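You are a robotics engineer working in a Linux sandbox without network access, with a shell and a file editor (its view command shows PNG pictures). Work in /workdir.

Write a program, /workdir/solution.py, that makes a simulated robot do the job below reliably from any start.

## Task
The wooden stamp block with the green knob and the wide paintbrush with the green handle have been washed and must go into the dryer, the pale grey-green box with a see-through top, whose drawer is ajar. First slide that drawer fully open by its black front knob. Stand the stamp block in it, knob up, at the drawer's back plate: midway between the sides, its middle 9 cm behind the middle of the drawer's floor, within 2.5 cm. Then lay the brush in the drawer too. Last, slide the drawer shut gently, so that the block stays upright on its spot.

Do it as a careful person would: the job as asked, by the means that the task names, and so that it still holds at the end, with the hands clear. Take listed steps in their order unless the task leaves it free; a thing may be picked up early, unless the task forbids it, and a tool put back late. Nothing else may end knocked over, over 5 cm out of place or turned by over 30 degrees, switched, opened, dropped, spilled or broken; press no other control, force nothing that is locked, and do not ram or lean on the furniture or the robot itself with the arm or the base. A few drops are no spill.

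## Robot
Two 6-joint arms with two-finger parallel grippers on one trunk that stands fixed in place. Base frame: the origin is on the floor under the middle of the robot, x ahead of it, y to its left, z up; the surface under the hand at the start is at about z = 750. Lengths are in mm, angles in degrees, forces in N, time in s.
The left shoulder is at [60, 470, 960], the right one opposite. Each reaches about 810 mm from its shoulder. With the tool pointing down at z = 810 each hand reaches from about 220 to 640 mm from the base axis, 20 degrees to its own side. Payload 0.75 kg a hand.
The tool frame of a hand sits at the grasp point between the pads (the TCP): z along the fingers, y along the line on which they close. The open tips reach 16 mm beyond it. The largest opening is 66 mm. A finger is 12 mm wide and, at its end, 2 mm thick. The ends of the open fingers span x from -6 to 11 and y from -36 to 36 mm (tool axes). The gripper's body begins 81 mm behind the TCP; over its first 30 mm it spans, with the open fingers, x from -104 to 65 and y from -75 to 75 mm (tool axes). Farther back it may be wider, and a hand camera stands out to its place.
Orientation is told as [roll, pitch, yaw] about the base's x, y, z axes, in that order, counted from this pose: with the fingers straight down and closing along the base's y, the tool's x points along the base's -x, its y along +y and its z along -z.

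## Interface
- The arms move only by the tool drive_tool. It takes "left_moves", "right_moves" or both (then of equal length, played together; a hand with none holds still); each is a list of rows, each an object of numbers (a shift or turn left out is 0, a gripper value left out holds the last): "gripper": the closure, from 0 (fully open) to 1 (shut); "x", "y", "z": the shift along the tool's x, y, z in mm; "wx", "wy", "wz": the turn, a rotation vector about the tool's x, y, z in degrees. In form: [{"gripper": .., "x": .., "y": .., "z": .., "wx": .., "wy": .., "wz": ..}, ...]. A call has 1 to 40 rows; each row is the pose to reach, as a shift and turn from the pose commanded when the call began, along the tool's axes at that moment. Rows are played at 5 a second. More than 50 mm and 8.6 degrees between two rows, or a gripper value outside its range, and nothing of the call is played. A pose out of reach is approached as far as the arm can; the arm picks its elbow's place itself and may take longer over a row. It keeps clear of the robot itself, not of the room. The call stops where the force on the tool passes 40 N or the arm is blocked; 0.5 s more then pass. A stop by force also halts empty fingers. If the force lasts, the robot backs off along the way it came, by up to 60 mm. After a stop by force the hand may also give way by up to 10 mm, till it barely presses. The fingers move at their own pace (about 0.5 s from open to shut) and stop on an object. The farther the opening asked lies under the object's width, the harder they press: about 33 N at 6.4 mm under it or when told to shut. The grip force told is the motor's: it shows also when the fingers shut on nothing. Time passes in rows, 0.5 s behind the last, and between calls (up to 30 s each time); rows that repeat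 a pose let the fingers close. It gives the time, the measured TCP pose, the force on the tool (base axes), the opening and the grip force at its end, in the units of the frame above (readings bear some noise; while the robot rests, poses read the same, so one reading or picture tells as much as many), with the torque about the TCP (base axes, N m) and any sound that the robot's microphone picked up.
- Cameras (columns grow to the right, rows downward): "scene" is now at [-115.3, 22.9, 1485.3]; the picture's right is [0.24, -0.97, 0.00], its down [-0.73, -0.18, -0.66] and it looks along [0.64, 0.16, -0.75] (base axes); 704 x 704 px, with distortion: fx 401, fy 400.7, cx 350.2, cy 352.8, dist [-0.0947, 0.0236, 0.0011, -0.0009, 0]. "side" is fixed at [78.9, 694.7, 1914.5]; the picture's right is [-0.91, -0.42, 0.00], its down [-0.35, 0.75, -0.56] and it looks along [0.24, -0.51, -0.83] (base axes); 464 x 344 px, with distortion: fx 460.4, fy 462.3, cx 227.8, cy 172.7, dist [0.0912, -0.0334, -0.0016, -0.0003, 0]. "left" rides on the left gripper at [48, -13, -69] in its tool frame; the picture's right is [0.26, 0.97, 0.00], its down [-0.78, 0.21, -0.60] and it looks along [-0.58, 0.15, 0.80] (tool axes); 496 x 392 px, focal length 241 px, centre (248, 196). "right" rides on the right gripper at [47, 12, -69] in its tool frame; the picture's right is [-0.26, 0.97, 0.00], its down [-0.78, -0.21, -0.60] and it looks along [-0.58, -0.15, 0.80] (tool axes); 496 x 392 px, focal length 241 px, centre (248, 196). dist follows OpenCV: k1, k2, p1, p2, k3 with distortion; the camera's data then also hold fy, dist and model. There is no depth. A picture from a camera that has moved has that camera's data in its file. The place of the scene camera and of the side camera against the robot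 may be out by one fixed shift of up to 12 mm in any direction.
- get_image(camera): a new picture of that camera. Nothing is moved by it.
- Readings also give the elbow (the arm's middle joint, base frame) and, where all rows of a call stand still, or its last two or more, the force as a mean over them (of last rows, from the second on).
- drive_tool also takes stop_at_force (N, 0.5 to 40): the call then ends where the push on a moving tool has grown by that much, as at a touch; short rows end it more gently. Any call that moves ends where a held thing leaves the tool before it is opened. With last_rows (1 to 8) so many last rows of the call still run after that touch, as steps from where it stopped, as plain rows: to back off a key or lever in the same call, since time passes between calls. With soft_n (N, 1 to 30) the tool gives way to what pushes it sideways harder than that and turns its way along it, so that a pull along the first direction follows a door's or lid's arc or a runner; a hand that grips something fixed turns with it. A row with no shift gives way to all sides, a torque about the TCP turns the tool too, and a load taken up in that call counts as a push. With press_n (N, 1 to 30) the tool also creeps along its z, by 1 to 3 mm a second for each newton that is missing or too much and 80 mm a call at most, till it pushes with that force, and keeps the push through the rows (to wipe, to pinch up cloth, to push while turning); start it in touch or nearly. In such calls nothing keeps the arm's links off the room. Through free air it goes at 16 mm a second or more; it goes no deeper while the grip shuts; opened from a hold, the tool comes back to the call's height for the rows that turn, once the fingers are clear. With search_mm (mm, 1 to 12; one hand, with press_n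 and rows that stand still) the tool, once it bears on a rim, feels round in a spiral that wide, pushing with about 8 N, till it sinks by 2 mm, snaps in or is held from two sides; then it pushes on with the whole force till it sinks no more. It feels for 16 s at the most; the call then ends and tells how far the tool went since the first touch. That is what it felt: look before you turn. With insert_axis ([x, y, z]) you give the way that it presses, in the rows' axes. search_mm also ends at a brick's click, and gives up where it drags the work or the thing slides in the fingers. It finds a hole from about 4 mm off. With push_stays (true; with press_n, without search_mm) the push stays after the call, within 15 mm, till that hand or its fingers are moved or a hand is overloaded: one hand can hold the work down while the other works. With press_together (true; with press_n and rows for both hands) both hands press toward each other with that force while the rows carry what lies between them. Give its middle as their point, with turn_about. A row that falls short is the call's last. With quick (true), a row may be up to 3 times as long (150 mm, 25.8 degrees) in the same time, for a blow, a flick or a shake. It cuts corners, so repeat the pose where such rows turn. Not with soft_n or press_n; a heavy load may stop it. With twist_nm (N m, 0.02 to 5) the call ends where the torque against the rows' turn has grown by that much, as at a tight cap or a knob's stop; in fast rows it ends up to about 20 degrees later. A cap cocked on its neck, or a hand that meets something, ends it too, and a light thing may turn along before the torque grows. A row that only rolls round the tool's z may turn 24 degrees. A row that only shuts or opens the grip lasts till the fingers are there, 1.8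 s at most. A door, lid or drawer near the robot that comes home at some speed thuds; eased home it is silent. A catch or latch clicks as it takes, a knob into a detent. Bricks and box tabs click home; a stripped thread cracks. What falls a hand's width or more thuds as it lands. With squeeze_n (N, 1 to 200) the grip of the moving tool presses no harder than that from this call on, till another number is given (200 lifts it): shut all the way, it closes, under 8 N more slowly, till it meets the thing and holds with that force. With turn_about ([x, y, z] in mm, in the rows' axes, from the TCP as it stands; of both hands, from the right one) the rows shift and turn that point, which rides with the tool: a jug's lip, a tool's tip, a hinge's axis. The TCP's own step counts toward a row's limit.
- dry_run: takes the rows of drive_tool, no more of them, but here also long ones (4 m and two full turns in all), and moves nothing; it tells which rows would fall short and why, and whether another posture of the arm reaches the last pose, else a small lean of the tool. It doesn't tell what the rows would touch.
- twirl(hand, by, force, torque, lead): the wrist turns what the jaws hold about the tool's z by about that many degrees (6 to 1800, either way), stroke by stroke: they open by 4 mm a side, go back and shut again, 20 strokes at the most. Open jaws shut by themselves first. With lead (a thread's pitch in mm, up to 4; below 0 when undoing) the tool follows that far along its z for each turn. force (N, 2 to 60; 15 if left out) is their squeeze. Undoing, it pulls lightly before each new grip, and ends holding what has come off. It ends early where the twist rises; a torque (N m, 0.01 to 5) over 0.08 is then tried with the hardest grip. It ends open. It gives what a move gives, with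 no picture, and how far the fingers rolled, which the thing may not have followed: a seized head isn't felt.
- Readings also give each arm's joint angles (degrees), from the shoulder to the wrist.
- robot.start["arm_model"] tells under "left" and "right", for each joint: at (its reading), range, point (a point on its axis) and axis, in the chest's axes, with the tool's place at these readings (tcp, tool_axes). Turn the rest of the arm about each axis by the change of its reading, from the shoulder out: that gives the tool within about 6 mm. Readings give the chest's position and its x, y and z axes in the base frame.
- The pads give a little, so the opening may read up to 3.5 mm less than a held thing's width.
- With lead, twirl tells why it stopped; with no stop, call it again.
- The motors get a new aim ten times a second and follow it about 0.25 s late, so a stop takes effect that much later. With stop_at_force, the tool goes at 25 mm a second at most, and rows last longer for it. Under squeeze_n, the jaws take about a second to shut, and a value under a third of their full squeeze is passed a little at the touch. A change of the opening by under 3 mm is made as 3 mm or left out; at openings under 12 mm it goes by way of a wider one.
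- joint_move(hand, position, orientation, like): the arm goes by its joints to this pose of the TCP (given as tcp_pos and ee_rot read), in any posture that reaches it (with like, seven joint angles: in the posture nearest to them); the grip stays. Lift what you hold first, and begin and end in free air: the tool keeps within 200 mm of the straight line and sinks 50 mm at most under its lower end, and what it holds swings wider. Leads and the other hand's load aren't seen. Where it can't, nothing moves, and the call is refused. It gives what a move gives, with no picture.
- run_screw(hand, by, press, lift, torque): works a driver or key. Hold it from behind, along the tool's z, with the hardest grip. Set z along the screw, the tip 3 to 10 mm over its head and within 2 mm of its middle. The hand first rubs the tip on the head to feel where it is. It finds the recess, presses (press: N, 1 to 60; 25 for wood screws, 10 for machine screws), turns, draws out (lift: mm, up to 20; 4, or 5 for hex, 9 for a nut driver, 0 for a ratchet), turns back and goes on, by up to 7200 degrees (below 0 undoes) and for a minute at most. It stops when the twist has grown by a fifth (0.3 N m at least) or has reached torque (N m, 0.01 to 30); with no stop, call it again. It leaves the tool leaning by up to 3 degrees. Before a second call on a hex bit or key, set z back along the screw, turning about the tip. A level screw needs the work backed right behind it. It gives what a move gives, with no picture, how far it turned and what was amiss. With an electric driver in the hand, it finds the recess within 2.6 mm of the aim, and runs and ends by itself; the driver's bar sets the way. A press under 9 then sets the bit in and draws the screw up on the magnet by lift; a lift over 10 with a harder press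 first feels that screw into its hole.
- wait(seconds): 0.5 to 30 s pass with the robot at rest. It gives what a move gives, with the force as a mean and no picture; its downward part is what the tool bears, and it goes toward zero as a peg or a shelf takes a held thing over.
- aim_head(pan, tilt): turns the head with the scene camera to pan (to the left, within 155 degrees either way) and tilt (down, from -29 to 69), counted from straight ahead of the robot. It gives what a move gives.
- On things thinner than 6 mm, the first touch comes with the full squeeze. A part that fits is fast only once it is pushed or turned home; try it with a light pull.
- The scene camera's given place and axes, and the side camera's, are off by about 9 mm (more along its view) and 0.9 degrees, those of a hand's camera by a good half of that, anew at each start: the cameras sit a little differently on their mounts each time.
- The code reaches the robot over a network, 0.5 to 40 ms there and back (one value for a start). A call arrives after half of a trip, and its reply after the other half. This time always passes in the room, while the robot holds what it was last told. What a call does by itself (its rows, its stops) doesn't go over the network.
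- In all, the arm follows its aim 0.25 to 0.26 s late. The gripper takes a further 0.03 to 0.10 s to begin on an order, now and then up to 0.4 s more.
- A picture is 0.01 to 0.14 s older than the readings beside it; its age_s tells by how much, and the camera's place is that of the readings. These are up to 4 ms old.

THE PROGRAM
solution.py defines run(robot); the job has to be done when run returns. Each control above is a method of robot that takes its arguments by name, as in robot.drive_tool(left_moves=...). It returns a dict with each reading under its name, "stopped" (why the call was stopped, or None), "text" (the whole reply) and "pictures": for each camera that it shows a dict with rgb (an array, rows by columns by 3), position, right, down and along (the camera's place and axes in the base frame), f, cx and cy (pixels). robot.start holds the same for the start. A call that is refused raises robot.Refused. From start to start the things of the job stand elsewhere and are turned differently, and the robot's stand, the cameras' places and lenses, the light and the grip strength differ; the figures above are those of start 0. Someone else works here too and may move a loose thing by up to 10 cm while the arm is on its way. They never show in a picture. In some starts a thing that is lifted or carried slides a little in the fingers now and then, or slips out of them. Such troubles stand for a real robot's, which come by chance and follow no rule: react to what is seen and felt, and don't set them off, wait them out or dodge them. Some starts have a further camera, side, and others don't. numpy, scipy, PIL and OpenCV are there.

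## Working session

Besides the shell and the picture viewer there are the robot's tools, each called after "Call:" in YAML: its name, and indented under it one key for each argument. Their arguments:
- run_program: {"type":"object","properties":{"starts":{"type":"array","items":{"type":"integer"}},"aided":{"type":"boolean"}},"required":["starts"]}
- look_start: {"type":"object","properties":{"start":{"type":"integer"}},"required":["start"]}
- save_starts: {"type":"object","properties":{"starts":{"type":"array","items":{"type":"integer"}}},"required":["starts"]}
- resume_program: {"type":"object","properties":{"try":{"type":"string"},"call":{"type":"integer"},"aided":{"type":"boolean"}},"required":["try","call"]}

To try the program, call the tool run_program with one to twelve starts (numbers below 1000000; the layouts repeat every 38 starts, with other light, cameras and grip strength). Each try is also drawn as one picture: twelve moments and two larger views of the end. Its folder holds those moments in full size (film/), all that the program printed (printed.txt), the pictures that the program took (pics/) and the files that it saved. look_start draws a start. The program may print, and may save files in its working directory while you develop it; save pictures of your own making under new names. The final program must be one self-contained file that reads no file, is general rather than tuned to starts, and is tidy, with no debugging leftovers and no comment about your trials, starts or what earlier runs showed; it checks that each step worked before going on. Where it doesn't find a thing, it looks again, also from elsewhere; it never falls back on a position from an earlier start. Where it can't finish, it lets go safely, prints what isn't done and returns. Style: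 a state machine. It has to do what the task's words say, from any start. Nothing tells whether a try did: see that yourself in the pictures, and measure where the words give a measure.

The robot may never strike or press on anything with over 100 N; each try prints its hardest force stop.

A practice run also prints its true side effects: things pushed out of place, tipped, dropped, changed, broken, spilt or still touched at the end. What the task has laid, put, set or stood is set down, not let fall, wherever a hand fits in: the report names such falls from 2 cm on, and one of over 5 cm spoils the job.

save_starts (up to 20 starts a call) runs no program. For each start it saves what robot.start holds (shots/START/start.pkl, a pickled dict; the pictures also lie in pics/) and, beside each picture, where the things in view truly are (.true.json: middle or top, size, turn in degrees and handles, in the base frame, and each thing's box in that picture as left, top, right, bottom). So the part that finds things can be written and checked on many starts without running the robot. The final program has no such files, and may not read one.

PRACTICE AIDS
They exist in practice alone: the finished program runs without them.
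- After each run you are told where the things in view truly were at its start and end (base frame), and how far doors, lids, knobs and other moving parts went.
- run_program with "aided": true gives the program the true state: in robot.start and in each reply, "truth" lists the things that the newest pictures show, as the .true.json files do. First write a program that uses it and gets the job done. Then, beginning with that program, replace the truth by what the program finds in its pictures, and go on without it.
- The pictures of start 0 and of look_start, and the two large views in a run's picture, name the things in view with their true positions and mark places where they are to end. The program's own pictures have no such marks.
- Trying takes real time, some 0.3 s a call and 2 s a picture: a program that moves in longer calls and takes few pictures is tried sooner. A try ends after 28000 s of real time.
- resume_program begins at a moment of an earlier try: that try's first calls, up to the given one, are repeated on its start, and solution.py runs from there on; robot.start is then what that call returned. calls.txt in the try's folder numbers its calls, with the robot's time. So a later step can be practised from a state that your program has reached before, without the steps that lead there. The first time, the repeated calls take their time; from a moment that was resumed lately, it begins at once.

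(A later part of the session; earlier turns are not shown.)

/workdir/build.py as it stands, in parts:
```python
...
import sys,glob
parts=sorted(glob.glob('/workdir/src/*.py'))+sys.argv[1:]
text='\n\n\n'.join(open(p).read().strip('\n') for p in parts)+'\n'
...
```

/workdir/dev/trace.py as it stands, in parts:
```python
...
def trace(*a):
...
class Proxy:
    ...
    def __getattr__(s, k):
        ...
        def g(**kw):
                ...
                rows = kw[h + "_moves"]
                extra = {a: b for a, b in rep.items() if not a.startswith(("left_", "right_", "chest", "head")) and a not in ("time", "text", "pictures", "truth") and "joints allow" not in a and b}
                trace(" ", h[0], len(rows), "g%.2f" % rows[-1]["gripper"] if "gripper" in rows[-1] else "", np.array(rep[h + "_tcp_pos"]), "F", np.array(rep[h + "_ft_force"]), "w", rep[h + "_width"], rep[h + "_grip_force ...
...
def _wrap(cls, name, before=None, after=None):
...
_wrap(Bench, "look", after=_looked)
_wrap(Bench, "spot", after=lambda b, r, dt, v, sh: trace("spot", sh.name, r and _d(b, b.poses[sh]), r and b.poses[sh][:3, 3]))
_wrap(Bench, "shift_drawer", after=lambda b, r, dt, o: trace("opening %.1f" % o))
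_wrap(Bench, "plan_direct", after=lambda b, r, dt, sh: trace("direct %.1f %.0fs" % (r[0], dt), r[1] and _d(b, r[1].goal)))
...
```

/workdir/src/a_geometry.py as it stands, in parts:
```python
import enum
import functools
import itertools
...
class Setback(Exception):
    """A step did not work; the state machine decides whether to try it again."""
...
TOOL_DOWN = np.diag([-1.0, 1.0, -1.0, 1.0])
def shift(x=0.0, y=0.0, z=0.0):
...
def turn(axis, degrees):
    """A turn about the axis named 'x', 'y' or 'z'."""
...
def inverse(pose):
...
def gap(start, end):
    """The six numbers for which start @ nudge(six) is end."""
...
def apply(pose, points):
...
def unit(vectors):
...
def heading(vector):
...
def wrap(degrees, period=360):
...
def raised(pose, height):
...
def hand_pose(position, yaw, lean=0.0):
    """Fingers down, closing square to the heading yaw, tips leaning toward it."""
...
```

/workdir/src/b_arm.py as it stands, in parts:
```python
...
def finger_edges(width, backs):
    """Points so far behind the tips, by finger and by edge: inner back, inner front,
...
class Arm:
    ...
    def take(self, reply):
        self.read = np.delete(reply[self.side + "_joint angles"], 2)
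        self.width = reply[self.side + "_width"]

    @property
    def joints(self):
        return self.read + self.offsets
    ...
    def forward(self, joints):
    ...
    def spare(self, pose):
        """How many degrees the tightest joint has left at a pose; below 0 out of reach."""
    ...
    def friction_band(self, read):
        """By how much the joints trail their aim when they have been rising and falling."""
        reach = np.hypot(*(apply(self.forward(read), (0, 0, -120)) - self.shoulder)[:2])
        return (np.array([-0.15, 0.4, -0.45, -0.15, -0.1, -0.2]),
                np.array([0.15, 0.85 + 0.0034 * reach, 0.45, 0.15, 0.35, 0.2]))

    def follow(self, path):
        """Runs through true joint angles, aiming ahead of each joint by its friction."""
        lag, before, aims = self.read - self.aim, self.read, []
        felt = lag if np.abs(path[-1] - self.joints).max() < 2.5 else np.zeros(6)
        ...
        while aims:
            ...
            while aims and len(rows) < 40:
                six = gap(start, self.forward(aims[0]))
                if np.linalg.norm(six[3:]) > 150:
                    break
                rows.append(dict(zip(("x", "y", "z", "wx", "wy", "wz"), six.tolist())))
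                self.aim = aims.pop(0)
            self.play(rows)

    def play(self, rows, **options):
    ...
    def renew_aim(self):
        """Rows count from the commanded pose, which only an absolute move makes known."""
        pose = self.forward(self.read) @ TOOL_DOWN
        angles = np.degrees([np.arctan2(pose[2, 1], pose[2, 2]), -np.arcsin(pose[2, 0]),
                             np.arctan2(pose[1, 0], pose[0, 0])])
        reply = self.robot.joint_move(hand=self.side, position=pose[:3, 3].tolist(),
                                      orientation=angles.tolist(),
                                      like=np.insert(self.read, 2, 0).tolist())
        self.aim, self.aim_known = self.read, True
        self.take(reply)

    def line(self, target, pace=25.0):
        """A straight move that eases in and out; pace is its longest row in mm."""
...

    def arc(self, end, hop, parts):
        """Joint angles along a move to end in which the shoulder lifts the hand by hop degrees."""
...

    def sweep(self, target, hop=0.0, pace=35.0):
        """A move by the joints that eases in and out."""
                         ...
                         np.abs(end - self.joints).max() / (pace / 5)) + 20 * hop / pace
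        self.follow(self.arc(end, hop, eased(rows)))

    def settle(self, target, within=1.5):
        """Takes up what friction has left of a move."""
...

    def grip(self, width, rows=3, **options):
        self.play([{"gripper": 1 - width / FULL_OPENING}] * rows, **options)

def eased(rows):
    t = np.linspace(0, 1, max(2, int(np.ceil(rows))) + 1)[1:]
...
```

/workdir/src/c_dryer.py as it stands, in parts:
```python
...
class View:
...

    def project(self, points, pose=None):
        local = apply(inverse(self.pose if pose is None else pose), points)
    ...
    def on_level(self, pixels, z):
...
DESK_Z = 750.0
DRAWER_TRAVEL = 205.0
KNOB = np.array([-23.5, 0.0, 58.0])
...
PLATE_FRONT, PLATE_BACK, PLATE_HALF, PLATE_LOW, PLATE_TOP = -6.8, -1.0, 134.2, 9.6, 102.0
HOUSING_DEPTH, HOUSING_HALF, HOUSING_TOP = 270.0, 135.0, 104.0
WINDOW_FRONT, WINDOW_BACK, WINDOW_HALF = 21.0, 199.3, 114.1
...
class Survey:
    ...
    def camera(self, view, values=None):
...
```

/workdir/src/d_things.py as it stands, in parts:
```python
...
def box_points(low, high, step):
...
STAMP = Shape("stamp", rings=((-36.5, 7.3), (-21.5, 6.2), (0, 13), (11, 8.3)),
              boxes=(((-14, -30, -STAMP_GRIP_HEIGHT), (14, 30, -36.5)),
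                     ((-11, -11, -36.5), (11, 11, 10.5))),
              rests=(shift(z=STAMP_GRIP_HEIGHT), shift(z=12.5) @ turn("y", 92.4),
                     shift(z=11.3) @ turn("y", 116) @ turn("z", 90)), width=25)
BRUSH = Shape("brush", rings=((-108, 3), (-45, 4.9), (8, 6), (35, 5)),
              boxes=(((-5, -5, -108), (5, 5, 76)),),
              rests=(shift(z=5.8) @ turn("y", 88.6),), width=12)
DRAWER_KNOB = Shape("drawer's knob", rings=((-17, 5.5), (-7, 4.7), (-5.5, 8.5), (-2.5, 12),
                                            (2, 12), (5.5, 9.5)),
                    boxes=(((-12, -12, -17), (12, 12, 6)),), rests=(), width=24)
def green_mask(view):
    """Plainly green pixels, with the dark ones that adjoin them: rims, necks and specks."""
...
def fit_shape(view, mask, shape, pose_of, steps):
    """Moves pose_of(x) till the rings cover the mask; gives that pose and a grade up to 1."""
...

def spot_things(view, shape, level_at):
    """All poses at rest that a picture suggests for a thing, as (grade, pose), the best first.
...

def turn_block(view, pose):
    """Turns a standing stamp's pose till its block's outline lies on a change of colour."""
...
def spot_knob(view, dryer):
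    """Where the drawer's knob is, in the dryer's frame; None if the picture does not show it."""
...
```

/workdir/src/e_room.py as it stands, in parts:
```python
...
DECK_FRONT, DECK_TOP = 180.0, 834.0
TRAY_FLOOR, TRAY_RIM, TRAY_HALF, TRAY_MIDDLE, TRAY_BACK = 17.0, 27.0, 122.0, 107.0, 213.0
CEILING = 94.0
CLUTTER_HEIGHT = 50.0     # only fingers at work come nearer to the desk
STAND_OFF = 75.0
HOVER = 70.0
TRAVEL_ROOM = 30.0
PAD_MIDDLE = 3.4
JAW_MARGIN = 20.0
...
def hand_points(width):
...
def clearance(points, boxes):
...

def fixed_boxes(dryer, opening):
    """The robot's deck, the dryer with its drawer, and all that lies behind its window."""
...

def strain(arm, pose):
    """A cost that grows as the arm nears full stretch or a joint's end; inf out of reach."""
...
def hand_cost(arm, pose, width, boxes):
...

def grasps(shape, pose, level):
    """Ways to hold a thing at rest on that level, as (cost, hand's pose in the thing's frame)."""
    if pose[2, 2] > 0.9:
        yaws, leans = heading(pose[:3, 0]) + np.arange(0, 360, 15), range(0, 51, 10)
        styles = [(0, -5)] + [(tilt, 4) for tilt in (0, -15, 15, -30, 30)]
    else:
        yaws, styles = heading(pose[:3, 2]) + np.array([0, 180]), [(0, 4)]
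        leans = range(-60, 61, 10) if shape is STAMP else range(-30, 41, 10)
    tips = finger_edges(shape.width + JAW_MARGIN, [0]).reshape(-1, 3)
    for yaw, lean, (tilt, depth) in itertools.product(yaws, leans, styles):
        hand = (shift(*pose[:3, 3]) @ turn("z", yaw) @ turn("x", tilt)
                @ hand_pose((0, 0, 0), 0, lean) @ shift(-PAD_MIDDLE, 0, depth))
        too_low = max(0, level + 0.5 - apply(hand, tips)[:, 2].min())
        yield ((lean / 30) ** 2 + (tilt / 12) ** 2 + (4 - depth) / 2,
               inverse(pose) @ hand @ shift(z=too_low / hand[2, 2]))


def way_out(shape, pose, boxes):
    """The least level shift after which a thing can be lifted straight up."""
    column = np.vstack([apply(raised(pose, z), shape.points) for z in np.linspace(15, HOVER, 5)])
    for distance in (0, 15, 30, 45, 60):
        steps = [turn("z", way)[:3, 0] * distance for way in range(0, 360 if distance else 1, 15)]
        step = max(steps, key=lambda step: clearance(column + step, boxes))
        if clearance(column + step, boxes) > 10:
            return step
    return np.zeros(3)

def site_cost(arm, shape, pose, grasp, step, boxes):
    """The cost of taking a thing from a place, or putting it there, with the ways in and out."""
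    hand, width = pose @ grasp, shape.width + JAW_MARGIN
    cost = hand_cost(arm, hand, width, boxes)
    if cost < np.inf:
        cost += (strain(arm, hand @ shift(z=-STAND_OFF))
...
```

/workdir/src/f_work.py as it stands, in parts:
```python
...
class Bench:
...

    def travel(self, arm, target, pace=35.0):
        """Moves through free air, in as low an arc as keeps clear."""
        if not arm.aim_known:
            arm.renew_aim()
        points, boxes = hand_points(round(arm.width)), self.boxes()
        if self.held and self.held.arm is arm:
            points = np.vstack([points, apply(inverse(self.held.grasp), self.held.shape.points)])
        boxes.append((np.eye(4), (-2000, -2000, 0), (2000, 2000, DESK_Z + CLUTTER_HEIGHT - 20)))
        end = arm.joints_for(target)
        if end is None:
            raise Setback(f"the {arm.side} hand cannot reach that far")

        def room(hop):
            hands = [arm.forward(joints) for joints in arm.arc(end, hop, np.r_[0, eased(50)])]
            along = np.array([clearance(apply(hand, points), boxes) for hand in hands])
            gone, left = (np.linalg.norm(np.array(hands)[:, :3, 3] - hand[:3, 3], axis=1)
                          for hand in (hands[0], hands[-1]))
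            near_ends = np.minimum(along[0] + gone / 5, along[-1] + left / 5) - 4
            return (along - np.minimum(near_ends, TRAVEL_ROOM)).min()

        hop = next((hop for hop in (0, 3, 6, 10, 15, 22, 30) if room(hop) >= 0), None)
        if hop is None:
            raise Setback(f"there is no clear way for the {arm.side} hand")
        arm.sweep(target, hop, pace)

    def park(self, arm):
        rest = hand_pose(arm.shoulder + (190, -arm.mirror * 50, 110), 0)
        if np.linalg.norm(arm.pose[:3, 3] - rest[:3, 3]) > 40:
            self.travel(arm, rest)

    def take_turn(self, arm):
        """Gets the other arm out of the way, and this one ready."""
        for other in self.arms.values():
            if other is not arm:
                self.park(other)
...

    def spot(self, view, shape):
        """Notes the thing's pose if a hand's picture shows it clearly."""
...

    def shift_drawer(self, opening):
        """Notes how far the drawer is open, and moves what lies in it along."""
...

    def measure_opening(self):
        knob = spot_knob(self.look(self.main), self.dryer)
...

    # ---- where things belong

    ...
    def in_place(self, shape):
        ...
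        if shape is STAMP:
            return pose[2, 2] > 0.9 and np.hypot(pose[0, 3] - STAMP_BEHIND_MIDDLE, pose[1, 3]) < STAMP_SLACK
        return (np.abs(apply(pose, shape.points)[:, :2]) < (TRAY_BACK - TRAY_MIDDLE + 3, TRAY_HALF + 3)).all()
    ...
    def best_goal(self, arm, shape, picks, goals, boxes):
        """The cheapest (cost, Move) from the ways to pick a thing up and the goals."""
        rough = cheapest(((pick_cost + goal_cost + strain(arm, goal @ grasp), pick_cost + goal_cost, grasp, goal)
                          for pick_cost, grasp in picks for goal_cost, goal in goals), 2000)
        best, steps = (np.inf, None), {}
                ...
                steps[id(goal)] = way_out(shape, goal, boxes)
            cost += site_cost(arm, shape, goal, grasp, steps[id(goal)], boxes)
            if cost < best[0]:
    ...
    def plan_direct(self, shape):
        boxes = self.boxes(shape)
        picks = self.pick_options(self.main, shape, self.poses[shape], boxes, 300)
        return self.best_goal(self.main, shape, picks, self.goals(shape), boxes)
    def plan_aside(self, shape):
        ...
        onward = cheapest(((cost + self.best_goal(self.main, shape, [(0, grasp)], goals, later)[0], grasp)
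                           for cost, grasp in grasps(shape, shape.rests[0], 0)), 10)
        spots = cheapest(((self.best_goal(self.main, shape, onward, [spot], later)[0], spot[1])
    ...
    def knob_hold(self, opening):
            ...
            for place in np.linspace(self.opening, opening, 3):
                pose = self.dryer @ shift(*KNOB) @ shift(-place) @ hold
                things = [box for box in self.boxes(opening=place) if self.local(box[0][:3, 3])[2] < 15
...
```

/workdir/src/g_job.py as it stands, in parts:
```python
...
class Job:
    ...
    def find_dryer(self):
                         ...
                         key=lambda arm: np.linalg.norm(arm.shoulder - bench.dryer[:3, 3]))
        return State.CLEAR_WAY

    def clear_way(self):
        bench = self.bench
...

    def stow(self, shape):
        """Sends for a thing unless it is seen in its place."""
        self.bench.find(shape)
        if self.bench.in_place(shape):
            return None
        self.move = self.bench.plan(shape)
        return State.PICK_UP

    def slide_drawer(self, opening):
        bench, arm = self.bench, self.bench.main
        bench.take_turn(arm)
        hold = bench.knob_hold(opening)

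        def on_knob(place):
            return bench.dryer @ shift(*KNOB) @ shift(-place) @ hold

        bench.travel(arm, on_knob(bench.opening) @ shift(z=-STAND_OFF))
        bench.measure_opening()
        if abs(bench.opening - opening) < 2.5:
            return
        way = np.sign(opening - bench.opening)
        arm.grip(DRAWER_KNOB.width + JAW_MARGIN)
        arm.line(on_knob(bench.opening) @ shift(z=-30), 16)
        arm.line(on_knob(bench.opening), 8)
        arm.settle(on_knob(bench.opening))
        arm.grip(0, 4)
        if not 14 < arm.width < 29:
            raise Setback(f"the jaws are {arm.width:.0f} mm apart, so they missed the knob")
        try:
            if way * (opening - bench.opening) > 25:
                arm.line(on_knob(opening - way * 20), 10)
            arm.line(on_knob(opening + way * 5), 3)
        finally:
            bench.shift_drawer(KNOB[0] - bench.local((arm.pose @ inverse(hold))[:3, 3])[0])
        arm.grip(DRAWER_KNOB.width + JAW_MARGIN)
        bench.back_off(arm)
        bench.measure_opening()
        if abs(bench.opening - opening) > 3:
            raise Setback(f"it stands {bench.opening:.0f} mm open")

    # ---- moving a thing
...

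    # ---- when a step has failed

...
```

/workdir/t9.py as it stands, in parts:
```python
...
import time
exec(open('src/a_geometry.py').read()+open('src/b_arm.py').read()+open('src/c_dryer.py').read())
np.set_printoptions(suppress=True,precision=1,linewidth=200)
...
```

```bash
cd /workdir && python3 - <<'EOF'
def edit(p,pairs):
    p='/workdir/src/'+p; s=open(p).read()
    for a,b in pairs:
        if isinstance(a,tuple):
            i=s.index(a[0]); j=s.index(a[1],i) if a[1] else len(s); s=s[:i]+b+s[j:]
        else:
            assert s.count(a)==1,(p,a,s.count(a)); s=s.replace(a,b)
    open(p,'w').write(s)
import inspect
open('/workdir/dev/ed.py','w').write('''def edit(p,pairs):
    p='/workdir/src/'+p; s=open(p).read()
    for a,b in pairs:
        if isinstance(a,tuple):
            i=s.index(a[0]); j=s.index(a[1],i) if a[1] else len(s); s=s[:i]+b+s[j:]
        else:
            assert s.count(a)==1,(p,a,s.count(a)); s=s.replace(a,b)
    open(p,'w').write(s)
''')
edit('a_geometry.py',[("import enum\n","import copy\nimport enum\n")])
edit('b_arm.py',[
(("        return (np.array([-0.15, 0.4,","\n\n    def follow"),'''        return (np.array([-0.15, 0.0012 * reach - 0.3, -0.1, -0.15, -0.25, -0.2]),
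                np.array([0.15, 0.0053 * reach, 0.85, 0.15, 0.25, 0.2]))'''),
('''        self.width = reply[self.side + "_width"]
''','''        self.width = reply[self.side + "_width"]
        self.force = np.array(reply[self.side + "_ft_force"])
        self.clicked = "click" in str(reply.get("heard"))
'''),
("pose = self.forward(self.read) @ TOOL_DOWN","pose = self.forward(self.aim) @ TOOL_DOWN"),
('''        reply = self.robot.joint_move(hand=self.side, position=pose[:3, 3].tolist(),
                                      orientation=angles.tolist(),
                                      like=np.insert(self.read, 2, 0).tolist())
        self.aim, self.aim_known = self.read, True
        self.take(reply)
''','''        self.take(self.robot.joint_move(hand=self.side, position=pose[:3, 3].tolist(),
                                        orientation=angles.tolist(),
                                        like=np.insert(self.read, 2, 0).tolist()))
        self.aim_known = True
'''),
(("    def arc(self","    def sweep"),''),
("self.follow(self.arc(end, hop, eased(rows)))","self.follow(arc(self.joints, end, hop, eased(rows)))"),
(("    def settle(","    def grip("),'''    def settle(self, target):
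        """Takes up what friction has left of a move."""
        for _ in range(3):
            if np.linalg.norm(self.pose[:3, 3] - target[:3, 3]) < 2.5:
                break
            self.line(target, 6)

    def feel(self, targets):
        """Goes through targets, a short step apart, till it is held back or hears a catch take."""
        way, force = unit(targets[-1][:3, 3] - targets[0][:3, 3]), self.force
        for target in targets:
            self.line(target, 3)
            behind, push = way @ (target - self.pose)[:3, 3], way @ (force - self.force)
            if self.clicked or behind + max(0, push) / 3 > 4.5:
                return

    def relax(self):
        """Stops pressing, so that the hand stays put when it lets go."""
        aim = self.read - np.clip(self.read - self.aim, *self.friction_band(self.read))
        self.play([row_to(self.forward(self.aim), self.forward(aim))])
        self.aim = aim

'''),
('''                six = gap(start, self.forward(aims[0]))
                if np.linalg.norm(six[3:]) > 150:
                    break
                rows.append(dict(zip(("x", "y", "z", "wx", "wy", "wz"), six.tolist())))
                self.aim = aims.pop(0)
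''','''                if np.linalg.norm(gap(start, self.forward(aims[0]))[3:]) > 150:
                    break
                self.aim = aims.pop(0)
                rows.append(row_to(start, self.forward(self.aim)))
'''),
('''def eased(rows):''','''def row_to(start, end):
    return dict(zip(("x", "y", "z", "wx", "wy", "wz"), gap(start, end).tolist()))


def arc(start, end, hop, parts):
    """Joint angles along a move in which the shoulder lifts the hand by hop degrees."""
    lift = np.outer(np.sqrt(np.abs(np.sin(np.pi * parts))), (0, -hop, 0, 0, 0, 0))
    return start + np.outer(parts, end - start) + lift


def eased(rows):'''),
])
edit('c_dryer.py',[
('''    def project(self, points, pose=None):''','''    def without(self, solids):
        """This view with what lies behind the solids, each a convex set of points, left out."""
        view = copy.copy(self)
        view.clear = self.clear.copy()
        for points in solids:
            ahead = points[apply(inverse(self.pose), points)[:, 2] > 10]
            if len(ahead) > 2:
                outline = cv2.convexHull(self.project(ahead).round().astype(np.int32))
                cv2.fillConvexPoly(view.clear, outline, 0)
        return view

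    def project(self, points, pose=None):'''),
])
edit('d_things.py',[
(("def spot_things(","def turn_block"),'''def standing(pose):
    return pose[2, 2] > 0.9


def alike(pose, other):
    """Whether two sightings put a thing in the same place."""
    x, y, z = apply(inverse(pose), other[:3, 3])
    return np.hypot(x, y) < 8 and abs(z) < 15 and pose[:3, 2] @ other[:3, 2] > 0.985


def rough_poses(view, mask, shape, level_at):
    """Poses at rest that would put a thing's green part on a patch of the mask.

    level_at(point) gives the height of what lies under a point, or None outside the work area.
    """
    count, labels = cv2.connectedComponents(cv2.dilate(mask, np.ones((5, 5))))
    for label, rest in itertools.product(range(1, count), shape.rests):
        pixels = np.argwhere((labels == label) & (mask > 0))[:, ::-1]
        middle = apply(rest, shape.ring_points.mean((0, 1)))
        level = level_at(view.on_level(pixels.mean(0), DESK_Z + middle[2])[0])
        if level is None or len(pixels) < 15:
            continue
        points = view.on_level(pixels, level + middle[2])[:, :2]
        spread, axes = np.linalg.eigh(np.cov(points.T))
        if 0.05 < np.sqrt(spread[1]) / np.ptp(shape.ring_points[..., 2]) < 1.5:
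            for yaw in heading(axes[:, 1]) + np.array([0] if standing(rest) else [0, 180]):
                yield shift(*points.mean(0), level) @ turn("z", yaw) @ shift(-middle[0]) @ rest


def spot_things(view, shape, level_at, expected=()):
    """All poses that a picture suggests for a thing, as (grade, pose), the best first."""
    mask, found = green_mask(view), []
    for start in [*rough_poses(view, mask, shape, level_at), *expected]:
        pivot = (shift(*apply(start, shape.ring_points.mean((0, 1))))
                 @ turn("z", heading(start[:3, 2])))
        rest = inverse(pivot) @ start
        pose, grade = fit_shape(view, mask, shape,
                                lambda x: pivot @ shift(*x[:2]) @ turn("z", x[2:].sum()) @ rest,
                                (5, 5) if standing(start) else (8, 3, 4))
        found.append((grade + 0.05 * standing(pose), pose))
    return sorted(found, key=lambda entry: -entry[0])


'''),
])
edit('e_room.py',[
("STAND_OFF = 75.0\n","STAND_OFF, LAST_LOOK = 75.0, 38.0\n"),
(("def grasps(","def way_out"),'''def grasps(shape, pose, level):
    """Ways to hold a thing at rest on that level, as (cost, hand's pose in the thing's frame)."""
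    yaws, places = heading(pose[:3, 2]) + np.array([0, 180]), [0]
    if standing(pose):
        yaws, leans = heading(pose[:3, 0]) + np.arange(0, 360, 15), range(0, 51, 10)
        styles = [(0, -5)] + [(tilt, 4) for tilt in (0, -15, 15, -30, 30)]
    elif shape is STAMP:
        leans, styles = range(-60, 61, 10), [(0, 4)]
    else:
        leans, styles = range(-30, 41, 10), [(tilt, 4) for tilt in (0, -15, 15, -28, 28)]
        places = (0, 25, -30, -55)
    tips = finger_edges(shape.width + JAW_MARGIN * (shape is STAMP), [0]).reshape(-1, 3)
    for yaw, lean, (tilt, depth), place in itertools.product(yaws, leans, styles, places):
        hand = (shift(*apply(pose, (0, 0, place))) @ turn("z", yaw) @ turn("x", tilt)
                @ hand_pose((0, 0, 0), 0, lean) @ shift(-PAD_MIDDLE, 0, depth))
        too_low = max(0, level + 0.5 - apply(hand, tips)[:, 2].min())
        cost = (lean / 30) ** 2 + (tilt / (12 if shape is STAMP else 7)) ** 2 + (place / 16) ** 2
        yield cost + (4 - depth) / 2, inverse(pose) @ hand @ shift(z=too_low / hand[2, 2])


def as_carried(shape, grasp):
    """The grasp as it counts for setting down: the brush's round handle may have rolled."""
    return turn("z", -wrap(heading(grasp[:3, 1]) - 90, 180)) @ grasp if shape is BRUSH else grasp


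'''),
('''    hand, width = pose @ grasp, shape.width + JAW_MARGIN
    cost = hand_cost(arm, hand, width, boxes)
''','''    hand = pose @ grasp
    cost = hand_cost(arm, hand, shape.width + JAW_MARGIN, boxes)
'''),
])
edit('f_work.py',[
(("    def travel(","    def park("),'''    def travel(self, arm, target, pace=35.0):
        """Moves through free air, in as low an arc as keeps clear."""
        if not arm.aim_known:
            arm.renew_aim()
        points, boxes = hand_points(round(arm.width)), self.boxes()
        if self.held and self.held.arm is arm:
            points = np.vstack([points, apply(inverse(self.held.grasp), self.held.shape.points)])
        boxes.append((np.eye(4), (-2000, -2000, 0), (2000, 2000, DESK_Z + CLUTTER_HEIGHT - 20)))

        def is_clear(rise, drop, hop):
            ends = raised(arm.pose, rise), raised(target, drop)
            if arm.spare(ends[1]) < 0 or (rise and arm.spare(ends[0]) < 0):
                return False
            hands = [arm.pose, *map(arm.forward, arc(*map(arm.joints_for, ends), hop,
                                                     np.r_[0, eased(40)])), target]
            room = np.array([clearance(apply(hand, points), boxes) for hand in hands])
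            gone, left = (np.linalg.norm(np.array(hands)[:, :3, 3] - hand[:3, 3], axis=1)
                          for hand in (arm.pose, target))
            near_ends = np.minimum(room[0] + gone / 8, room[-1] + left / 8) - 4
            return (room >= np.minimum(near_ends, TRAVEL_ROOM)).all()

        ways = itertools.product((0, 35, 70), (0, 35), (0, 3, 6, 10, 15, 22))
        for rise, drop, hop in sorted(ways, key=lambda way: np.dot(way, (1, 1, 5))):
            if is_clear(rise, drop, hop):
                break
        else:
            raise Setback(f"there is no clear way for the {arm.side} hand")
        if rise:
            arm.line(raised(arm.pose, rise), 16)
        arm.sweep(raised(target, drop), hop, pace)
        if drop:
            arm.line(target, 16)

'''),
(("    def spot(self","    def shift_drawer"),'''    def sightings(self, view, shape, expected=()):
        """The thing's possible poses, leaving out what the deck and the front plate hide."""
        deck, plate = deck_and_plate(self.dryer, self.opening)
        top = self.dryer[2, 3] + apply(shape.rests[0], shape.points)[:, 2].max()
        solids = [apply(frame, box_points(low, high, 25)) for frame, low, high in (deck, plate)]
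        view = view.without([np.maximum(points, (-np.inf, -np.inf, top)) for points in solids])
        return spot_things(view, shape, self.level_at, expected)

    def spot(self, view, shape, earlier):
        """Notes the thing's pose if a hand's picture shows it clearly, or as an earlier one did.

        Less clear sightings are added to the earlier ones.
        """
        found = self.sightings(view, shape, earlier[-3:])
        backed = [(grade + 0.33 * any(alike(pose, other) for other in earlier), pose)
                  for grade, pose in found]
        earlier += [pose for grade, pose in found[:1] if grade > 0.4]
        grade, pose = max(backed, key=lambda entry: entry[0], default=(0, None))
        if grade < 0.78:
            return False
        if standing(pose):
            pose = turn_block(view, pose)
            if pose[:3, 0] @ self.poses.get(shape, pose)[:3, 0] < 0:
                pose = pose @ turn("z", 180)
        self.poses[shape] = pose
        return True

'''),
(("    def measure_opening(","    # ---- where things belong"),'''    def on_knob(self, opening):
        return self.dryer @ shift(*KNOB) @ shift(-opening)

    def measure_opening(self):
        knob = spot_knob(self.look(self.main), self.dryer)
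        if knob is None:
            raise Setback("the hand camera does not show the drawer's knob")
        self.shift_drawer(KNOB[0] - knob[0])

    def face_knob(self, hold):
        """Brings the hand before the knob, and sees how far the drawer is open."""
        self.take_turn(self.main)
        self.travel(self.main, self.on_knob(self.opening) @ hold @ shift(z=-STAND_OFF))
        self.measure_opening()

    def guesses(self, shape):
        """Places worth a close look: where the thing was, what the head sees, then all over."""
        if shape in self.poses:
            yield apply(self.poses[shape], shape.points)
        self.park(self.main)
        for view in itertools.islice(self.head_views(), 2):
            for grade, pose in self.sightings(view, shape)[:1]:
                if grade > 0.2:
                    yield apply(pose, shape.points)
        for along, across in itertools.product((-330, -110), (30, -170, -370)):
            yield apply(self.dryer @ shift(along, across), box_points((-90, -90, 0), (90, 90, 1), 45))

    def find(self, shape):
        """Gets a close view of a thing, and gives its pose."""
        self.take_turn(self.main)
        earlier = [self.poses[shape]] if shape in self.poses else []
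        for points in self.guesses(shape):
            for pose in self.viewpoints(self.main, points, 2):
                self.travel(self.main, pose)
                if self.spot(self.look(self.main), shape, earlier):
                    return self.poses[shape]
        self.poses.pop(shape, None)
        raise Setback(f"the {shape.name} is not to be found")

'''),
("pose[2, 2] > 0.9 and np.hypot","standing(pose) and np.hypot"),
("strain(arm, goal @ grasp), pick_cost + goal_cost, grasp, goal)\n                          for pick_cost, grasp in picks for goal_cost, goal in goals), 2000)",
 "strain(arm, goal @ carried), pick_cost + goal_cost, grasp, goal)\n                          for pick_cost, grasp in picks for carried in [as_carried(shape, grasp)] for goal_cost, goal in goals), 2000)"),
("site_cost(arm, shape, goal, grasp, steps","site_cost(arm, shape, goal, as_carried(shape, grasp), steps"),
("picks = self.pick_options(self.main, shape, self.poses[shape], boxes, 300)","picks = self.pick_options(self.main, shape, self.poses[shape], boxes, 300 if shape is STAMP else 30)"),
("for cost, grasp in grasps(shape, shape.rests[0], 0)), 10)","for cost, grasp in cheapest(grasps(shape, shape.rests[0], 0), 400 if shape is STAMP else 30)), 10)"),
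("pose = self.dryer @ shift(*KNOB) @ shift(-place) @ hold","pose = self.on_knob(place) @ hold"),
])
edit('e_room.py',[
(("def fixed_boxes(","def strain("),'''def deck_and_plate(dryer, opening):
    return [(np.eye(4), (-300, -900, DESK_Z - 50), (DECK_FRONT, 900, DECK_TOP)),
            (dryer, (PLATE_FRONT - opening, -PLATE_HALF, 0),
             (PLATE_BACK - opening, PLATE_HALF, PLATE_TOP))]


def fixed_boxes(dryer, opening):
    """The robot's deck, the dryer with its drawer, and all that lies behind its window."""
    front, back = PLATE_BACK - opening, TRAY_BACK - DRAWER_TRAVEL
    return deck_and_plate(dryer, opening) + [
        (dryer, (0, -HOUSING_HALF, CEILING), (HOUSING_DEPTH, HOUSING_HALF, HOUSING_TOP)),
        (dryer, (back, -HOUSING_HALF, 0), (HOUSING_DEPTH, HOUSING_HALF, CEILING)),
        (dryer, (WINDOW_BACK, -2000, 0), (2000, 2000, 2000)),
        (dryer, (front, TRAY_HALF, 0), (1, PLATE_HALF, TRAY_RIM)),
        (dryer, (front, -PLATE_HALF, 0), (1, -TRAY_HALF, TRAY_RIM))]


'''),
])
edit('g_job.py',[
('''        return State.CLEAR_WAY

    def clear_way''','''        sighting.view.pose = bench.survey.camera(sighting.view)
        for shape in (STAMP, BRUSH):
            for grade, pose in bench.sightings(sighting.view, shape)[:1]:
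                if grade > 0.3:
                    bench.poses[shape] = pose
        return State.CLEAR_WAY

    def clear_way'''),
(("    def stow(","    # ---- when a step has failed"),'''    def stow(self, shape):
        """Sends for a thing unless it is seen in its place, in the fully open drawer."""
        bench = self.bench
        bench.face_knob(bench.knob_hold(bench.opening))
        if bench.opening < DRAWER_TRAVEL - 5:
            return State.OPEN_DRAWER
        bench.find(shape)
        if bench.in_place(shape):
            return None
        self.move = bench.plan(shape)
        return State.PICK_UP

    def slide_drawer(self, opening):
        bench, arm = self.bench, self.bench.main
        hold = bench.knob_hold(opening)
        bench.face_knob(hold)
        if abs(bench.opening - opening) < 2.5:
            return
        way, hand = np.sign(opening - bench.opening), bench.on_knob(bench.opening) @ hold
        arm.grip(DRAWER_KNOB.width + JAW_MARGIN)
        arm.line(hand @ shift(z=-LAST_LOOK), 16)
        arm.line(hand, 8)
        arm.settle(hand)
        arm.grip(0, 4)
        if not 14 < arm.width < 29:
            raise Setback(f"the jaws are {arm.width:.0f} mm apart, so they missed the knob")
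        hold = inverse(bench.on_knob(bench.opening)) @ arm.pose
        try:
            if way * (opening - bench.opening) > 25:
                arm.line(bench.on_knob(opening - way * 20) @ hold, 10)
            arm.line(bench.on_knob(opening - way * 3) @ hold, 3)
            arm.feel([bench.on_knob(opening + way * past) @ hold for past in (0, 2, 4, 6)])
        finally:
            bench.shift_drawer(KNOB[0] - bench.local((arm.pose @ inverse(hold))[:3, 3])[0])
        arm.relax()
        arm.grip(DRAWER_KNOB.width + JAW_MARGIN)
        bench.back_off(arm)
        bench.measure_opening()
        if abs(bench.opening - opening) > 3:
            raise Setback(f"it stands {bench.opening:.0f} mm open")

    # ---- moving a thing

    def confirm(self, arm, shape):
        """Checks that a thing still lies where it was, and gives its pose as seen from here."""
        before = self.bench.poses[shape]
        if not self.bench.spot(self.bench.look(arm), shape, [before]):
            raise Setback(f"the {shape.name} is no longer there")
        pose = self.bench.poses[shape]
        if not alike(before, pose):
            raise Setback(f"the {shape.name} has moved")
        if standing(pose):
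            pose[:3, :3] = before[:3, :3]
        return pose

    def pick_up(self):
        bench, move = self.bench, self.move
        arm, shape = move.arm, move.shape
        bench.take_turn(arm)
        bench.travel(arm, bench.poses[shape] @ move.grasp @ shift(z=-STAND_OFF))
        arm.line(self.confirm(arm, shape) @ move.grasp @ shift(z=-LAST_LOOK), 12)
        pose = self.confirm(arm, shape)
        hand, step = pose @ move.grasp, way_out(shape, pose, bench.boxes(shape))
        arm.grip(shape.width + JAW_MARGIN)
        if standing(pose):
            arm.line(hand, 8)
            arm.settle(hand)
        else:
            arm.line(raised(hand, 14), 8)
            arm.settle(raised(hand, 14))
            self.touch_down(arm, hand)
        reached = arm.pose
        arm.grip(0, 4)
        if not shape.width - 7 < arm.width < shape.width + 4:
            raise Setback(f"the jaws are {arm.width:.0f} mm apart, so they missed the {shape.name}")
        if standing(pose):
            move.grasp = inverse(pose) @ reached @ shift(y=apply(inverse(reached), pose[:3, 3])[1])
        move.grasp, bench.held = as_carried(shape, move.grasp), move
        del bench.poses[shape]
        if step.any():
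            arm.line(shift(*step) @ raised(reached, 4), 6)
        arm.line(shift(*step) @ raised(reached, HOVER), 14)
        return State.SET_DOWN

    def set_down(self):
        bench, move = self.bench, self.move
        arm, shape = move.arm, move.shape
        step = way_out(shape, move.goal, bench.boxes())
        bench.look(arm)
        bench.travel(arm, shift(*step) @ raised(move.goal @ move.grasp, HOVER), 25)
        bench.look(arm)
        hand = move.goal @ move.grasp
        arm.line(shift(*step) @ raised(hand, 24), 12)
        arm.settle(shift(*step) @ raised(hand, 24))
        arm.line(raised(hand, 8), 5)
        self.touch_down(arm, hand)
        arm.relax()
        bench.look(arm)
        arm.grip(shape.width + JAW_MARGIN, 4)
        bench.held, bench.poses[shape] = None, move.goal
        bench.back_off(arm)
        return self.step

    def touch_down(self, arm, hand):
        """Lowers the hand till it, or what it holds, bears on the surface under it."""
        top = arm.pose[2, 3] - hand[2, 3]
        arm.feel([raised(hand, height) for height in np.arange(top - 3, -12, -3)])

'''),
])
p='/workdir/dev/trace.py'; s=open(p).read()
s=s.replace('lambda b, r, dt, v, sh: trace("spot"','lambda b, r, dt, v, sh, e: trace("spot"')
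s=s.replace('_wrap(Bench, "shift_drawer"','_wrap(Bench, "sightings", after=lambda b, r, dt, v, sh, *e: trace("   grades", [round(float(g), 2) for g, p in r[:4]]))\n_wrap(Bench, "shift_drawer"')
s=s.replace('not in ("time", "text", "pictures", "truth")','not in ("time", "text", "pictures", "truth", "stops so far") and not a.startswith("stopped in")')
open(p,'w').write(s)
EOF
pkill -f dev/plan.py; python3 build.py dev/trace.py; timeout 500 python3 dev/plan.py 35 17 2 0 | cut -c1-260
```

```text
1611 lines
35 ASIDE brush 20.4 l->[-400.  -30.] tilt 18/15 hd -93; open lean 25 roll -10 | stamp 13.4 l->[-19.   0.] tilt 40/0 hd -12 | brush 4.8 l->[-113.   16.] tilt 20/0 hd 90 | shut lean 40 roll -10 15s
17 ASIDE brush 9.6 l->[-370.  -60.] tilt 18/-15 hd -93; open lean 25 roll -10 | stamp 13.2 l->[-19.   0.] tilt 40/0 hd -12 | brush 4.8 l->[-113.   16.] tilt 20/0 hd 90 | shut lean 40 roll -10 13s
 2 open lean 25 roll -10 | stamp 13.2 l->[-19.   0.] tilt 40/0 hd -12 | brush 17.7 r->[-370. -210.] tilt 0/-0 hd 90 | brush 4.8 l->[-113.   16.] tilt 20/0 hd 90 | shut lean 40 roll -10 15s
 0 open lean 20 roll 0 | stamp 3.6 l->[-13.   0.] tilt 30/0 hd -0 | brush 0.1 l->[-113.  -16.] tilt 10/-0 hd 90 | shut lean 20 roll -10 4s
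```

Call:
run_program:
  starts: [0,2,6,35,12,27]

```text
start 0: the program ran to its end; ended at 237 s after 124 calls; force stops 0; side effects: none; picture: runs/009_start0/film.png
truly, at the start (base frame, mm): dryer drawer middle [637.0, 185.0, 782.0], slid to 50.0 (shut 0.0, open 205.0); rubber stamp middle [325.0, 196.0, 783.0], turned -90.0 degrees; dryer tray top [682.0, 185.0, 765.0], turned -90.0 degrees; wide brush middle [318.0, 2.0, 756.0], turned -2.0 degrees; gesso cup middle [520.0, -20.0, 771.0], turned -90.0 degrees; gesso pump middle [659.0, -115.0, 923.0], slid to -0.0 (shut 0.0, open 13.0); mixing cup middle [620.0, -15.0, 771.0], turned -90.0 degrees; practice canvas board middle [535.0, -245.0, 752.0], turned -86.0 degrees; gesso bottle middle [670.0, -115.0, 820.0], turned -90.0 degrees
truly, at the end (base frame, mm): dryer drawer middle [686.0, 185.0, 782.0], slid to 0.1 (shut 0.0, open 205.0); rubber stamp middle [809.0, 185.0, 800.0], turned -78.0 degrees; dryer tray top [732.0, 185.0, 765.0], turned -90.0 degrees; wide brush middle [711.0, 186.0, 773.0], turned -90.0 degrees; paint rag middle [292.0, -605.0, 751.0], its own corners [[200.0, -539.0, 751.0], [230.0, -697.0, 753.0], [384.0, -672.0, 753.0], [359.0, -514.0, 751.0]], 100% lying open; wheel head middle [535.0, -430.0, 789.0], turned to -0.0 degrees (shut 0.0, open 360.0); half-done ring painting middle [490.0, -635.0, 752.0], turned -96.0 degrees; banding wheel middle [535.0, -430.0, 765.0], turned -90.0 degrees
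truly, parts that move: dryer drawer slides from 0 (shut) to 205 (open) mm: 50 at the start, -0 to 205 on the way, 0.1 at the end; gesso pump slides from 0 (shut) to 13 (open) mm: -0 at the start, -0 to -0 on the way, -0 at the end; wheel head turns from 0 (shut) to 360 (open) degrees: -0 at the start, -0 to -0 on the way, -0 at the end; mixer power button slides from 0 (shut) to 2 (open) mm: -0 at the start, -0 to -0 on the way, -0 at the end; mixer cup slides from 0 (shut) to 4 (open) mm: -0 at the start, -0 to -0 on the way, -0 at the end; dryer dial turns from 0 (shut) to 180 (open) degrees: 0 at the start, 0 to 0 on the way, 0 at the end; dryer fan turns from 0 (shut) to 360 (open) degrees: 0 at the start, -0.1 to 0 on the way, -0.1 at the end
Done: the stamp stands at the back plate, the brush lies by it, the drawer is shut.

start 2: the program ran to its end; ended at 383 s after 205 calls; force stops 0; side effects: none; picture: runs/009_start2/film.png
truly, at the start (base frame, mm): dryer drawer middle [686.0, 135.0, 782.0], slid to 50.0 (shut 0.0, open 205.0); rubber stamp middle [391.0, 161.0, 783.0], turned -90.0 degrees; dryer tray top [732.0, 135.0, 765.0], turned -90.0 degrees; wide brush middle [281.0, -172.0, 756.0], turned 98.0 degrees; gesso cup middle [570.0, -70.0, 771.0], turned -90.0 degrees; gesso pump middle [709.0, -165.0, 923.0], slid to -0.0 (shut 0.0, open 13.0); practice canvas board middle [585.0, -295.0, 752.0], turned -86.0 degrees; mixing cup middle [670.0, -65.0, 771.0], turned -90.0 degrees; gesso bottle middle [720.0, -165.0, 820.0], turned -90.0 degrees
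truly, at the end (base frame, mm): dryer drawer middle [735.0, 136.0, 782.0], slid to -0.0 (shut 0.0, open 205.0); rubber stamp middle [861.0, 127.0, 800.0], turned -91.0 degrees; dryer tray top [781.0, 136.0, 765.0], turned -90.0 degrees; wide brush middle [762.0, 131.0, 773.0], turned 90.0 degrees; paint rag middle [342.0, -655.0, 751.0], its own corners [[250.0, -589.0, 751.0], [280.0, -747.0, 753.0], [434.0, -722.0, 753.0], [409.0, -564.0, 751.0]], 100% lying open; wheel head middle [585.0, -480.0, 789.0], turned to -0.0 degrees (shut 0.0, open 360.0)
truly, parts that move: dryer drawer slides from 0 (shut) to 205 (open) mm: 50 at the start, -0 to 205 on the way, -0 at the end; gesso pump slides from 0 (shut) to 13 (open) mm: -0 at the start, -0 to -0 on the way, -0 at the end; wheel head turns from 0 (shut) to 360 (open) degrees: -0 at the start, -0 to -0 on the way, -0 at the end; mixer power button slides from 0 (shut) to 2 (open) mm: -0 at the start, -0 to -0 on the way, -0 at the end; dryer dial turns from 0 (shut) to 180 (open) degrees: 0 at the start, 0 to 0 on the way, 0 at the end; dryer fan turns from 0 (shut) to 360 (open) degrees: 0 at the start, -0.5 to 0 on the way, -0.4 at the end; mixer cup slides from 0 (shut) to 4 (open) mm: -0 at the start, -0 to -0 on the way, -0 at the end; mixer counterweight turns from 0 (shut) to 360 (open) degrees: 0 at the start, 0 to 0 on the way, 0 at the end
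Could not pick a thing up: the brush has moved
Done: the stamp stands at the back plate, the brush lies by it, the drawer is shut.

start 6: the program ran to its end; ended at 464 s after 176 calls; force stops 0; side effects: none; picture: runs/009_start6/film.png
truly, at the start (base frame, mm): dryer drawer middle [586.0, 185.0, 782.0], slid to 50.0 (shut 0.0, open 205.0); rubber stamp middle [248.0, 175.0, 783.0], turned -90.0 degrees; dryer tray top [632.0, 185.0, 765.0], turned -90.0 degrees; wide brush middle [332.0, -76.0, 756.0], turned 151.0 degrees; gesso cup middle [470.0, -20.0, 771.0], turned -90.0 degrees; gesso pump middle [609.0, -115.0, 923.0], slid to -0.0 (shut 0.0, open 13.0); mixing cup middle [570.0, -15.0, 771.0], turned -90.0 degrees; practice canvas board middle [485.0, -245.0, 752.0], turned -86.0 degrees; gesso bottle middle [620.0, -115.0, 820.0], turned -90.0 degrees
truly, at the end (base frame, mm): dryer drawer middle [431.0, 185.0, 782.0], slid to 205.0 (shut 0.0, open 205.0); rubber stamp middle [248.0, 175.0, 783.0], turned -90.0 degrees; dryer tray top [477.0, 185.0, 765.0], turned -90.0 degrees; wide brush middle [332.0, -76.0, 756.0], turned 151.0 degrees; gesso cup middle [470.0, -20.0, 771.0], turned -90.0 degrees; paint rag middle [242.0, -605.0, 751.0], its own corners [[150.0, -539.0, 751.0], [180.0, -697.0, 753.0], [334.0, -672.0, 753.0], [309.0, -514.0, 751.0]], 100% lying open; mixing cup middle [570.0, -15.0, 771.0], turned -90.0 degrees; wheel head middle [485.0, -430.0, 789.0], turned to -0.0 degrees (shut 0.0, open 360.0); half-done ring painting middle [440.0, -635.0, 752.0], turned -96.0 degrees; banding wheel middle [485.0, -430.0, 765.0], turned -90.0 degrees
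truly, parts that move: dryer drawer slides from 0 (shut) to 205 (open) mm: 50 at the start, 50 to 205 on the way, 205 at the end; gesso pump slides from 0 (shut) to 13 (open) mm: -0 at the start, -0 to -0 on the way, -0 at the end; wheel head turns from 0 (shut) to 360 (open) degrees: -0 at the start, -0 to -0 on the way, -0 at the end; mixer power button slides from 0 (shut) to 2 (open) mm: -0 at the start, -0 to -0 on the way, -0 at the end; mixer cup slides from 0 (shut) to 4 (open) mm: -0 at the start, -0 to -0 on the way, -0 at the end; mixer counterweight turns from 0 (shut) to 360 (open) degrees: 0 at the start, 0 to 0 on the way, 0 at the end; dryer dial turns from 0 (shut) to 180 (open) degrees: 0 at the start, 0 to 0 on the way, -0 at the end; dryer fan turns from 0 (shut) to 360 (open) degrees: 0 at the start, 0 to 0 on the way, 0 at the end
Could not pick a thing up: the stamp is no longer there
Could not pick a thing up: the stamp is no longer there
Could not pick a thing up: the stamp is no longer there
Could not pick a thing up: the stamp is no longer there
Could not pick a thing up: the stamp is no longer there
Could not pick a thing up: the stamp is no longer there
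Could not pick a thing up: the stamp is no longer there
Could not pick a thing up: the stamp is no longer there
Could not pick a thing up: the stamp is no longer there
Could not pick a thing up: the stamp is no longer there
Could not pick a thing up: the stamp is no longer there
Could not pick a thing up: the stamp is no longer there
Could not pick a thing up: the stamp is no longer there
Could not pick a thing up: the stamp is no longer there
Not done: stand the stamp at the back plate; lay the brush in the drawer; slide the drawer shut; take the hands clear.

start 35: the program ran to its end; ended at 299 s after 171 calls; force stops 1, the hardest at 40 N; side effects: none; picture: runs/009_start35/film.png
truly, at the start (base frame, mm): dryer drawer middle [687.0, 135.0, 782.0], slid to 50.0 (shut 0.0, open 205.0); rubber stamp middle [350.0, 150.0, 783.0], turned -90.0 degrees; dryer tray top [732.0, 135.0, 765.0], turned -90.0 degrees; wide brush middle [538.0, 70.0, 756.0], turned -118.0 degrees; gesso cup middle [570.0, -70.0, 771.0], turned -90.0 degrees; gesso pump middle [709.0, -165.0, 923.0], slid to -0.0 (shut 0.0, open 13.0); mixing cup middle [670.0, -65.0, 771.0], turned -90.0 degrees; practice canvas board middle [585.0, -295.0, 752.0], turned -86.0 degrees; gesso bottle middle [720.0, -165.0, 820.0], turned -90.0 degrees
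truly, at the end (base frame, mm): dryer drawer middle [736.0, 135.0, 782.0], slid to -0.0 (shut 0.0, open 205.0); rubber stamp middle [864.0, 138.0, 800.0], turned -96.0 degrees; wide brush middle [765.0, 133.0, 773.0], turned 91.0 degrees; paint rag middle [342.0, -655.0, 751.0], its own corners [[250.0, -589.0, 751.0], [280.0, -747.0, 753.0], [434.0, -722.0, 753.0], [409.0, -564.0, 751.0]], 100% lying open; wheel head middle [585.0, -480.0, 789.0], turned to -0.0 degrees (shut 0.0, open 360.0)
truly, parts that move: dryer drawer slides from 0 (shut) to 205 (open) mm: 50 at the start, -0 to 205 on the way, -0 at the end; gesso pump slides from 0 (shut) to 13 (open) mm: -0 at the start, -0 to -0 on the way, -0 at the end; wheel head turns from 0 (shut) to 360 (open) degrees: -0 at the start, -0 to -0 on the way, -0 at the end; mixer power button slides from 0 (shut) to 2 (open) mm: -0 at the start, -0 to -0 on the way, -0 at the end; mixer cup slides from 0 (shut) to 4 (open) mm: -0 at the start, -0 to -0 on the way, -0 at the end; mixer counterweight turns from 0 (shut) to 360 (open) degrees: 0 at the start, 0 to 0 on the way, 0 at the end; dryer dial turns from 0 (shut) to 180 (open) degrees: 0 at the start, 0 to 0 on the way, 0 at the end; dryer fan turns from 0 (shut) to 360 (open) degrees: 0 at the start, 0 to 0 on the way, -0 at the end
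Could not pick a thing up: the left arm stopped: stopped in row 1 (left hand): the force on the tool passed its limit at 40 N (the readings are from a
Done: the stamp stands at the back plate, the brush lies by it, the drawer is shut.

start 12: the program ran to its end; ended at 958 s after 211 calls; force stops 0; side effects: none; picture: runs/009_start12/film.png
truly, at the start (base frame, mm): dryer drawer middle [425.0, 546.0, 782.0], slid to 50.0 (shut 0.0, open 205.0); rubber stamp middle [192.0, 286.0, 783.0], turned -45.0 degrees; dryer tray top [457.0, 578.0, 765.0], turned -45.0 degrees; wide brush middle [388.0, 100.0, 756.0], turned 133.0 degrees; gesso cup middle [488.0, 318.0, 771.0], turned -45.0 degrees; gesso pump middle [653.0, 349.0, 923.0], slid to -0.0 (shut 0.0, open 13.0); mixing cup middle [555.0, 392.0, 771.0], turned -45.0 degrees; paint dryer middle [513.0, 633.0, 802.0], turned -45.0 degrees; dryer dial middle [646.0, 646.0, 861.0], turned to 0.0 degrees (shut 0.0, open 180.0); gesso bottle middle [661.0, 357.0, 820.0], turned -45.0 degrees
truly, at the end (base frame, mm): dryer drawer middle [319.0, 439.0, 782.0], slid to 200.4 (shut 0.0, open 205.0); rubber stamp middle [192.0, 286.0, 783.0], turned -45.0 degrees; dryer tray top [351.0, 471.0, 765.0], turned -45.0 degrees; wide brush middle [388.0, 100.0, 756.0], turned 133.0 degrees; gesso cup middle [488.0, 318.0, 771.0], turned -45.0 degrees; pen drawer middle [401.0, 175.0, 667.0], slid to 0.0 (shut 0.0, open 300.0); mixing cup middle [555.0, 392.0, 771.0], turned -45.0 degrees; gesso pump middle [653.0, 349.0, 923.0], slid to -0.0 (shut 0.0, open 13.0)
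truly, parts that move: dryer drawer slides from 0 (shut) to 205 (open) mm: 50 at the start, 49.9 to 202.4 on the way, 200.4 at the end; gesso pump slides from 0 (shut) to 13 (open) mm: -0 at the start, -0 to -0 on the way, -0 at the end; dryer dial turns from 0 (shut) to 180 (open) degrees: 0 at the start, 0 to 0 on the way, 0 at the end; pen drawer slides from 0 (shut) to 300 (open) mm: 0 at the start, 0 to 0 on the way, 0 at the end; mixer cup slides from 0 (shut) to 4 (open) mm: -0 at the start, -0 to -0 on the way, -0 at the end; mixer power button slides from 0 (shut) to 2 (open) mm: -0 at the start, -0 to -0 on the way, -0 at the end; wheel head turns from 0 (shut) to 360 (open) degrees: -0 at the start, -0 to -0 on the way, -0 at the end; dryer fan turns from 0 (shut) to 360 (open) degrees: 0 at the start, 0 to 0 on the way, -0 at the end
Could not slide the drawer open: it stands 200 mm open
Could not slide the drawer open: it stands 202 mm open
Could not stand the stamp at the back plate: no hand can take the stamp where it lies
Could not pick a thing up: the stamp is no longer there
Could not pick a thing up: the stamp is no longer there
Could not pick a thing up: the stamp is no longer there
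Could not pick a thing up: the stamp is no longer there
Could not pick a thing up: the stamp is no longer there
Could not pick a thing up: the stamp is no longer there
Could not pick a thing up: the stamp is no longer there
Could not pick a thing up: the stamp is no longer there
Could not pick a thing up: the stamp is no longer there
Could not pick a thing up: the stamp is no longer there
Could not pick a thing up: the stamp is no longer there
Could not pick a thing up: the stamp is no longer there
Not done: stand the stamp at the back plate; lay the brush in the drawer; slide the drawer shut; take the hands clear.

start 27: the program ran to its end; ended at 271 s after 136 calls; force stops 0; side effects: none; picture: runs/009_start27/film.png
truly, at the start (base frame, mm): dryer drawer middle [708.0, 192.0, 782.0], slid to 50.0 (shut 0.0, open 205.0); rubber stamp middle [474.0, -45.0, 783.0], turned -45.0 degrees; dryer tray top [740.0, 224.0, 765.0], turned -45.0 degrees; wide brush middle [391.0, -74.0, 756.0], turned -38.0 degrees
truly, at the end (base frame, mm): dryer drawer middle [743.0, 227.0, 782.0], slid to 0.0 (shut 0.0, open 205.0); rubber stamp middle [836.0, 311.0, 800.0], turned -36.0 degrees; wide brush middle [773.0, 292.0, 773.0], turned -60.0 degrees
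truly, parts that move: dryer drawer slides from 0 (shut) to 205 (open) mm: 50 at the start, 0 to 205 on the way, 0 at the end; dryer fan turns from 0 (shut) to 360 (open) degrees: 0 at the start, 0 to 0 on the way, -0 at the end; dryer dial turns from 0 (shut) to 180 (open) degrees: 0 at the start, 0 to 0 on the way, 0 at the end; mixer power button slides from 0 (shut) to 2 (open) mm: -0 at the start, -0 to -0 on the way, -0 at the end; gesso pump slides from 0 (shut) to 13 (open) mm: -0 at the start, -0 to -0 on the way, -0 at the end; mixer cup slides from 0 (shut) to 4 (open) mm: -0 at the start, -0 to -0 on the way, -0 at the end
Done: the stamp stands at the back plate, the brush lies by it, the drawer is shut.
```

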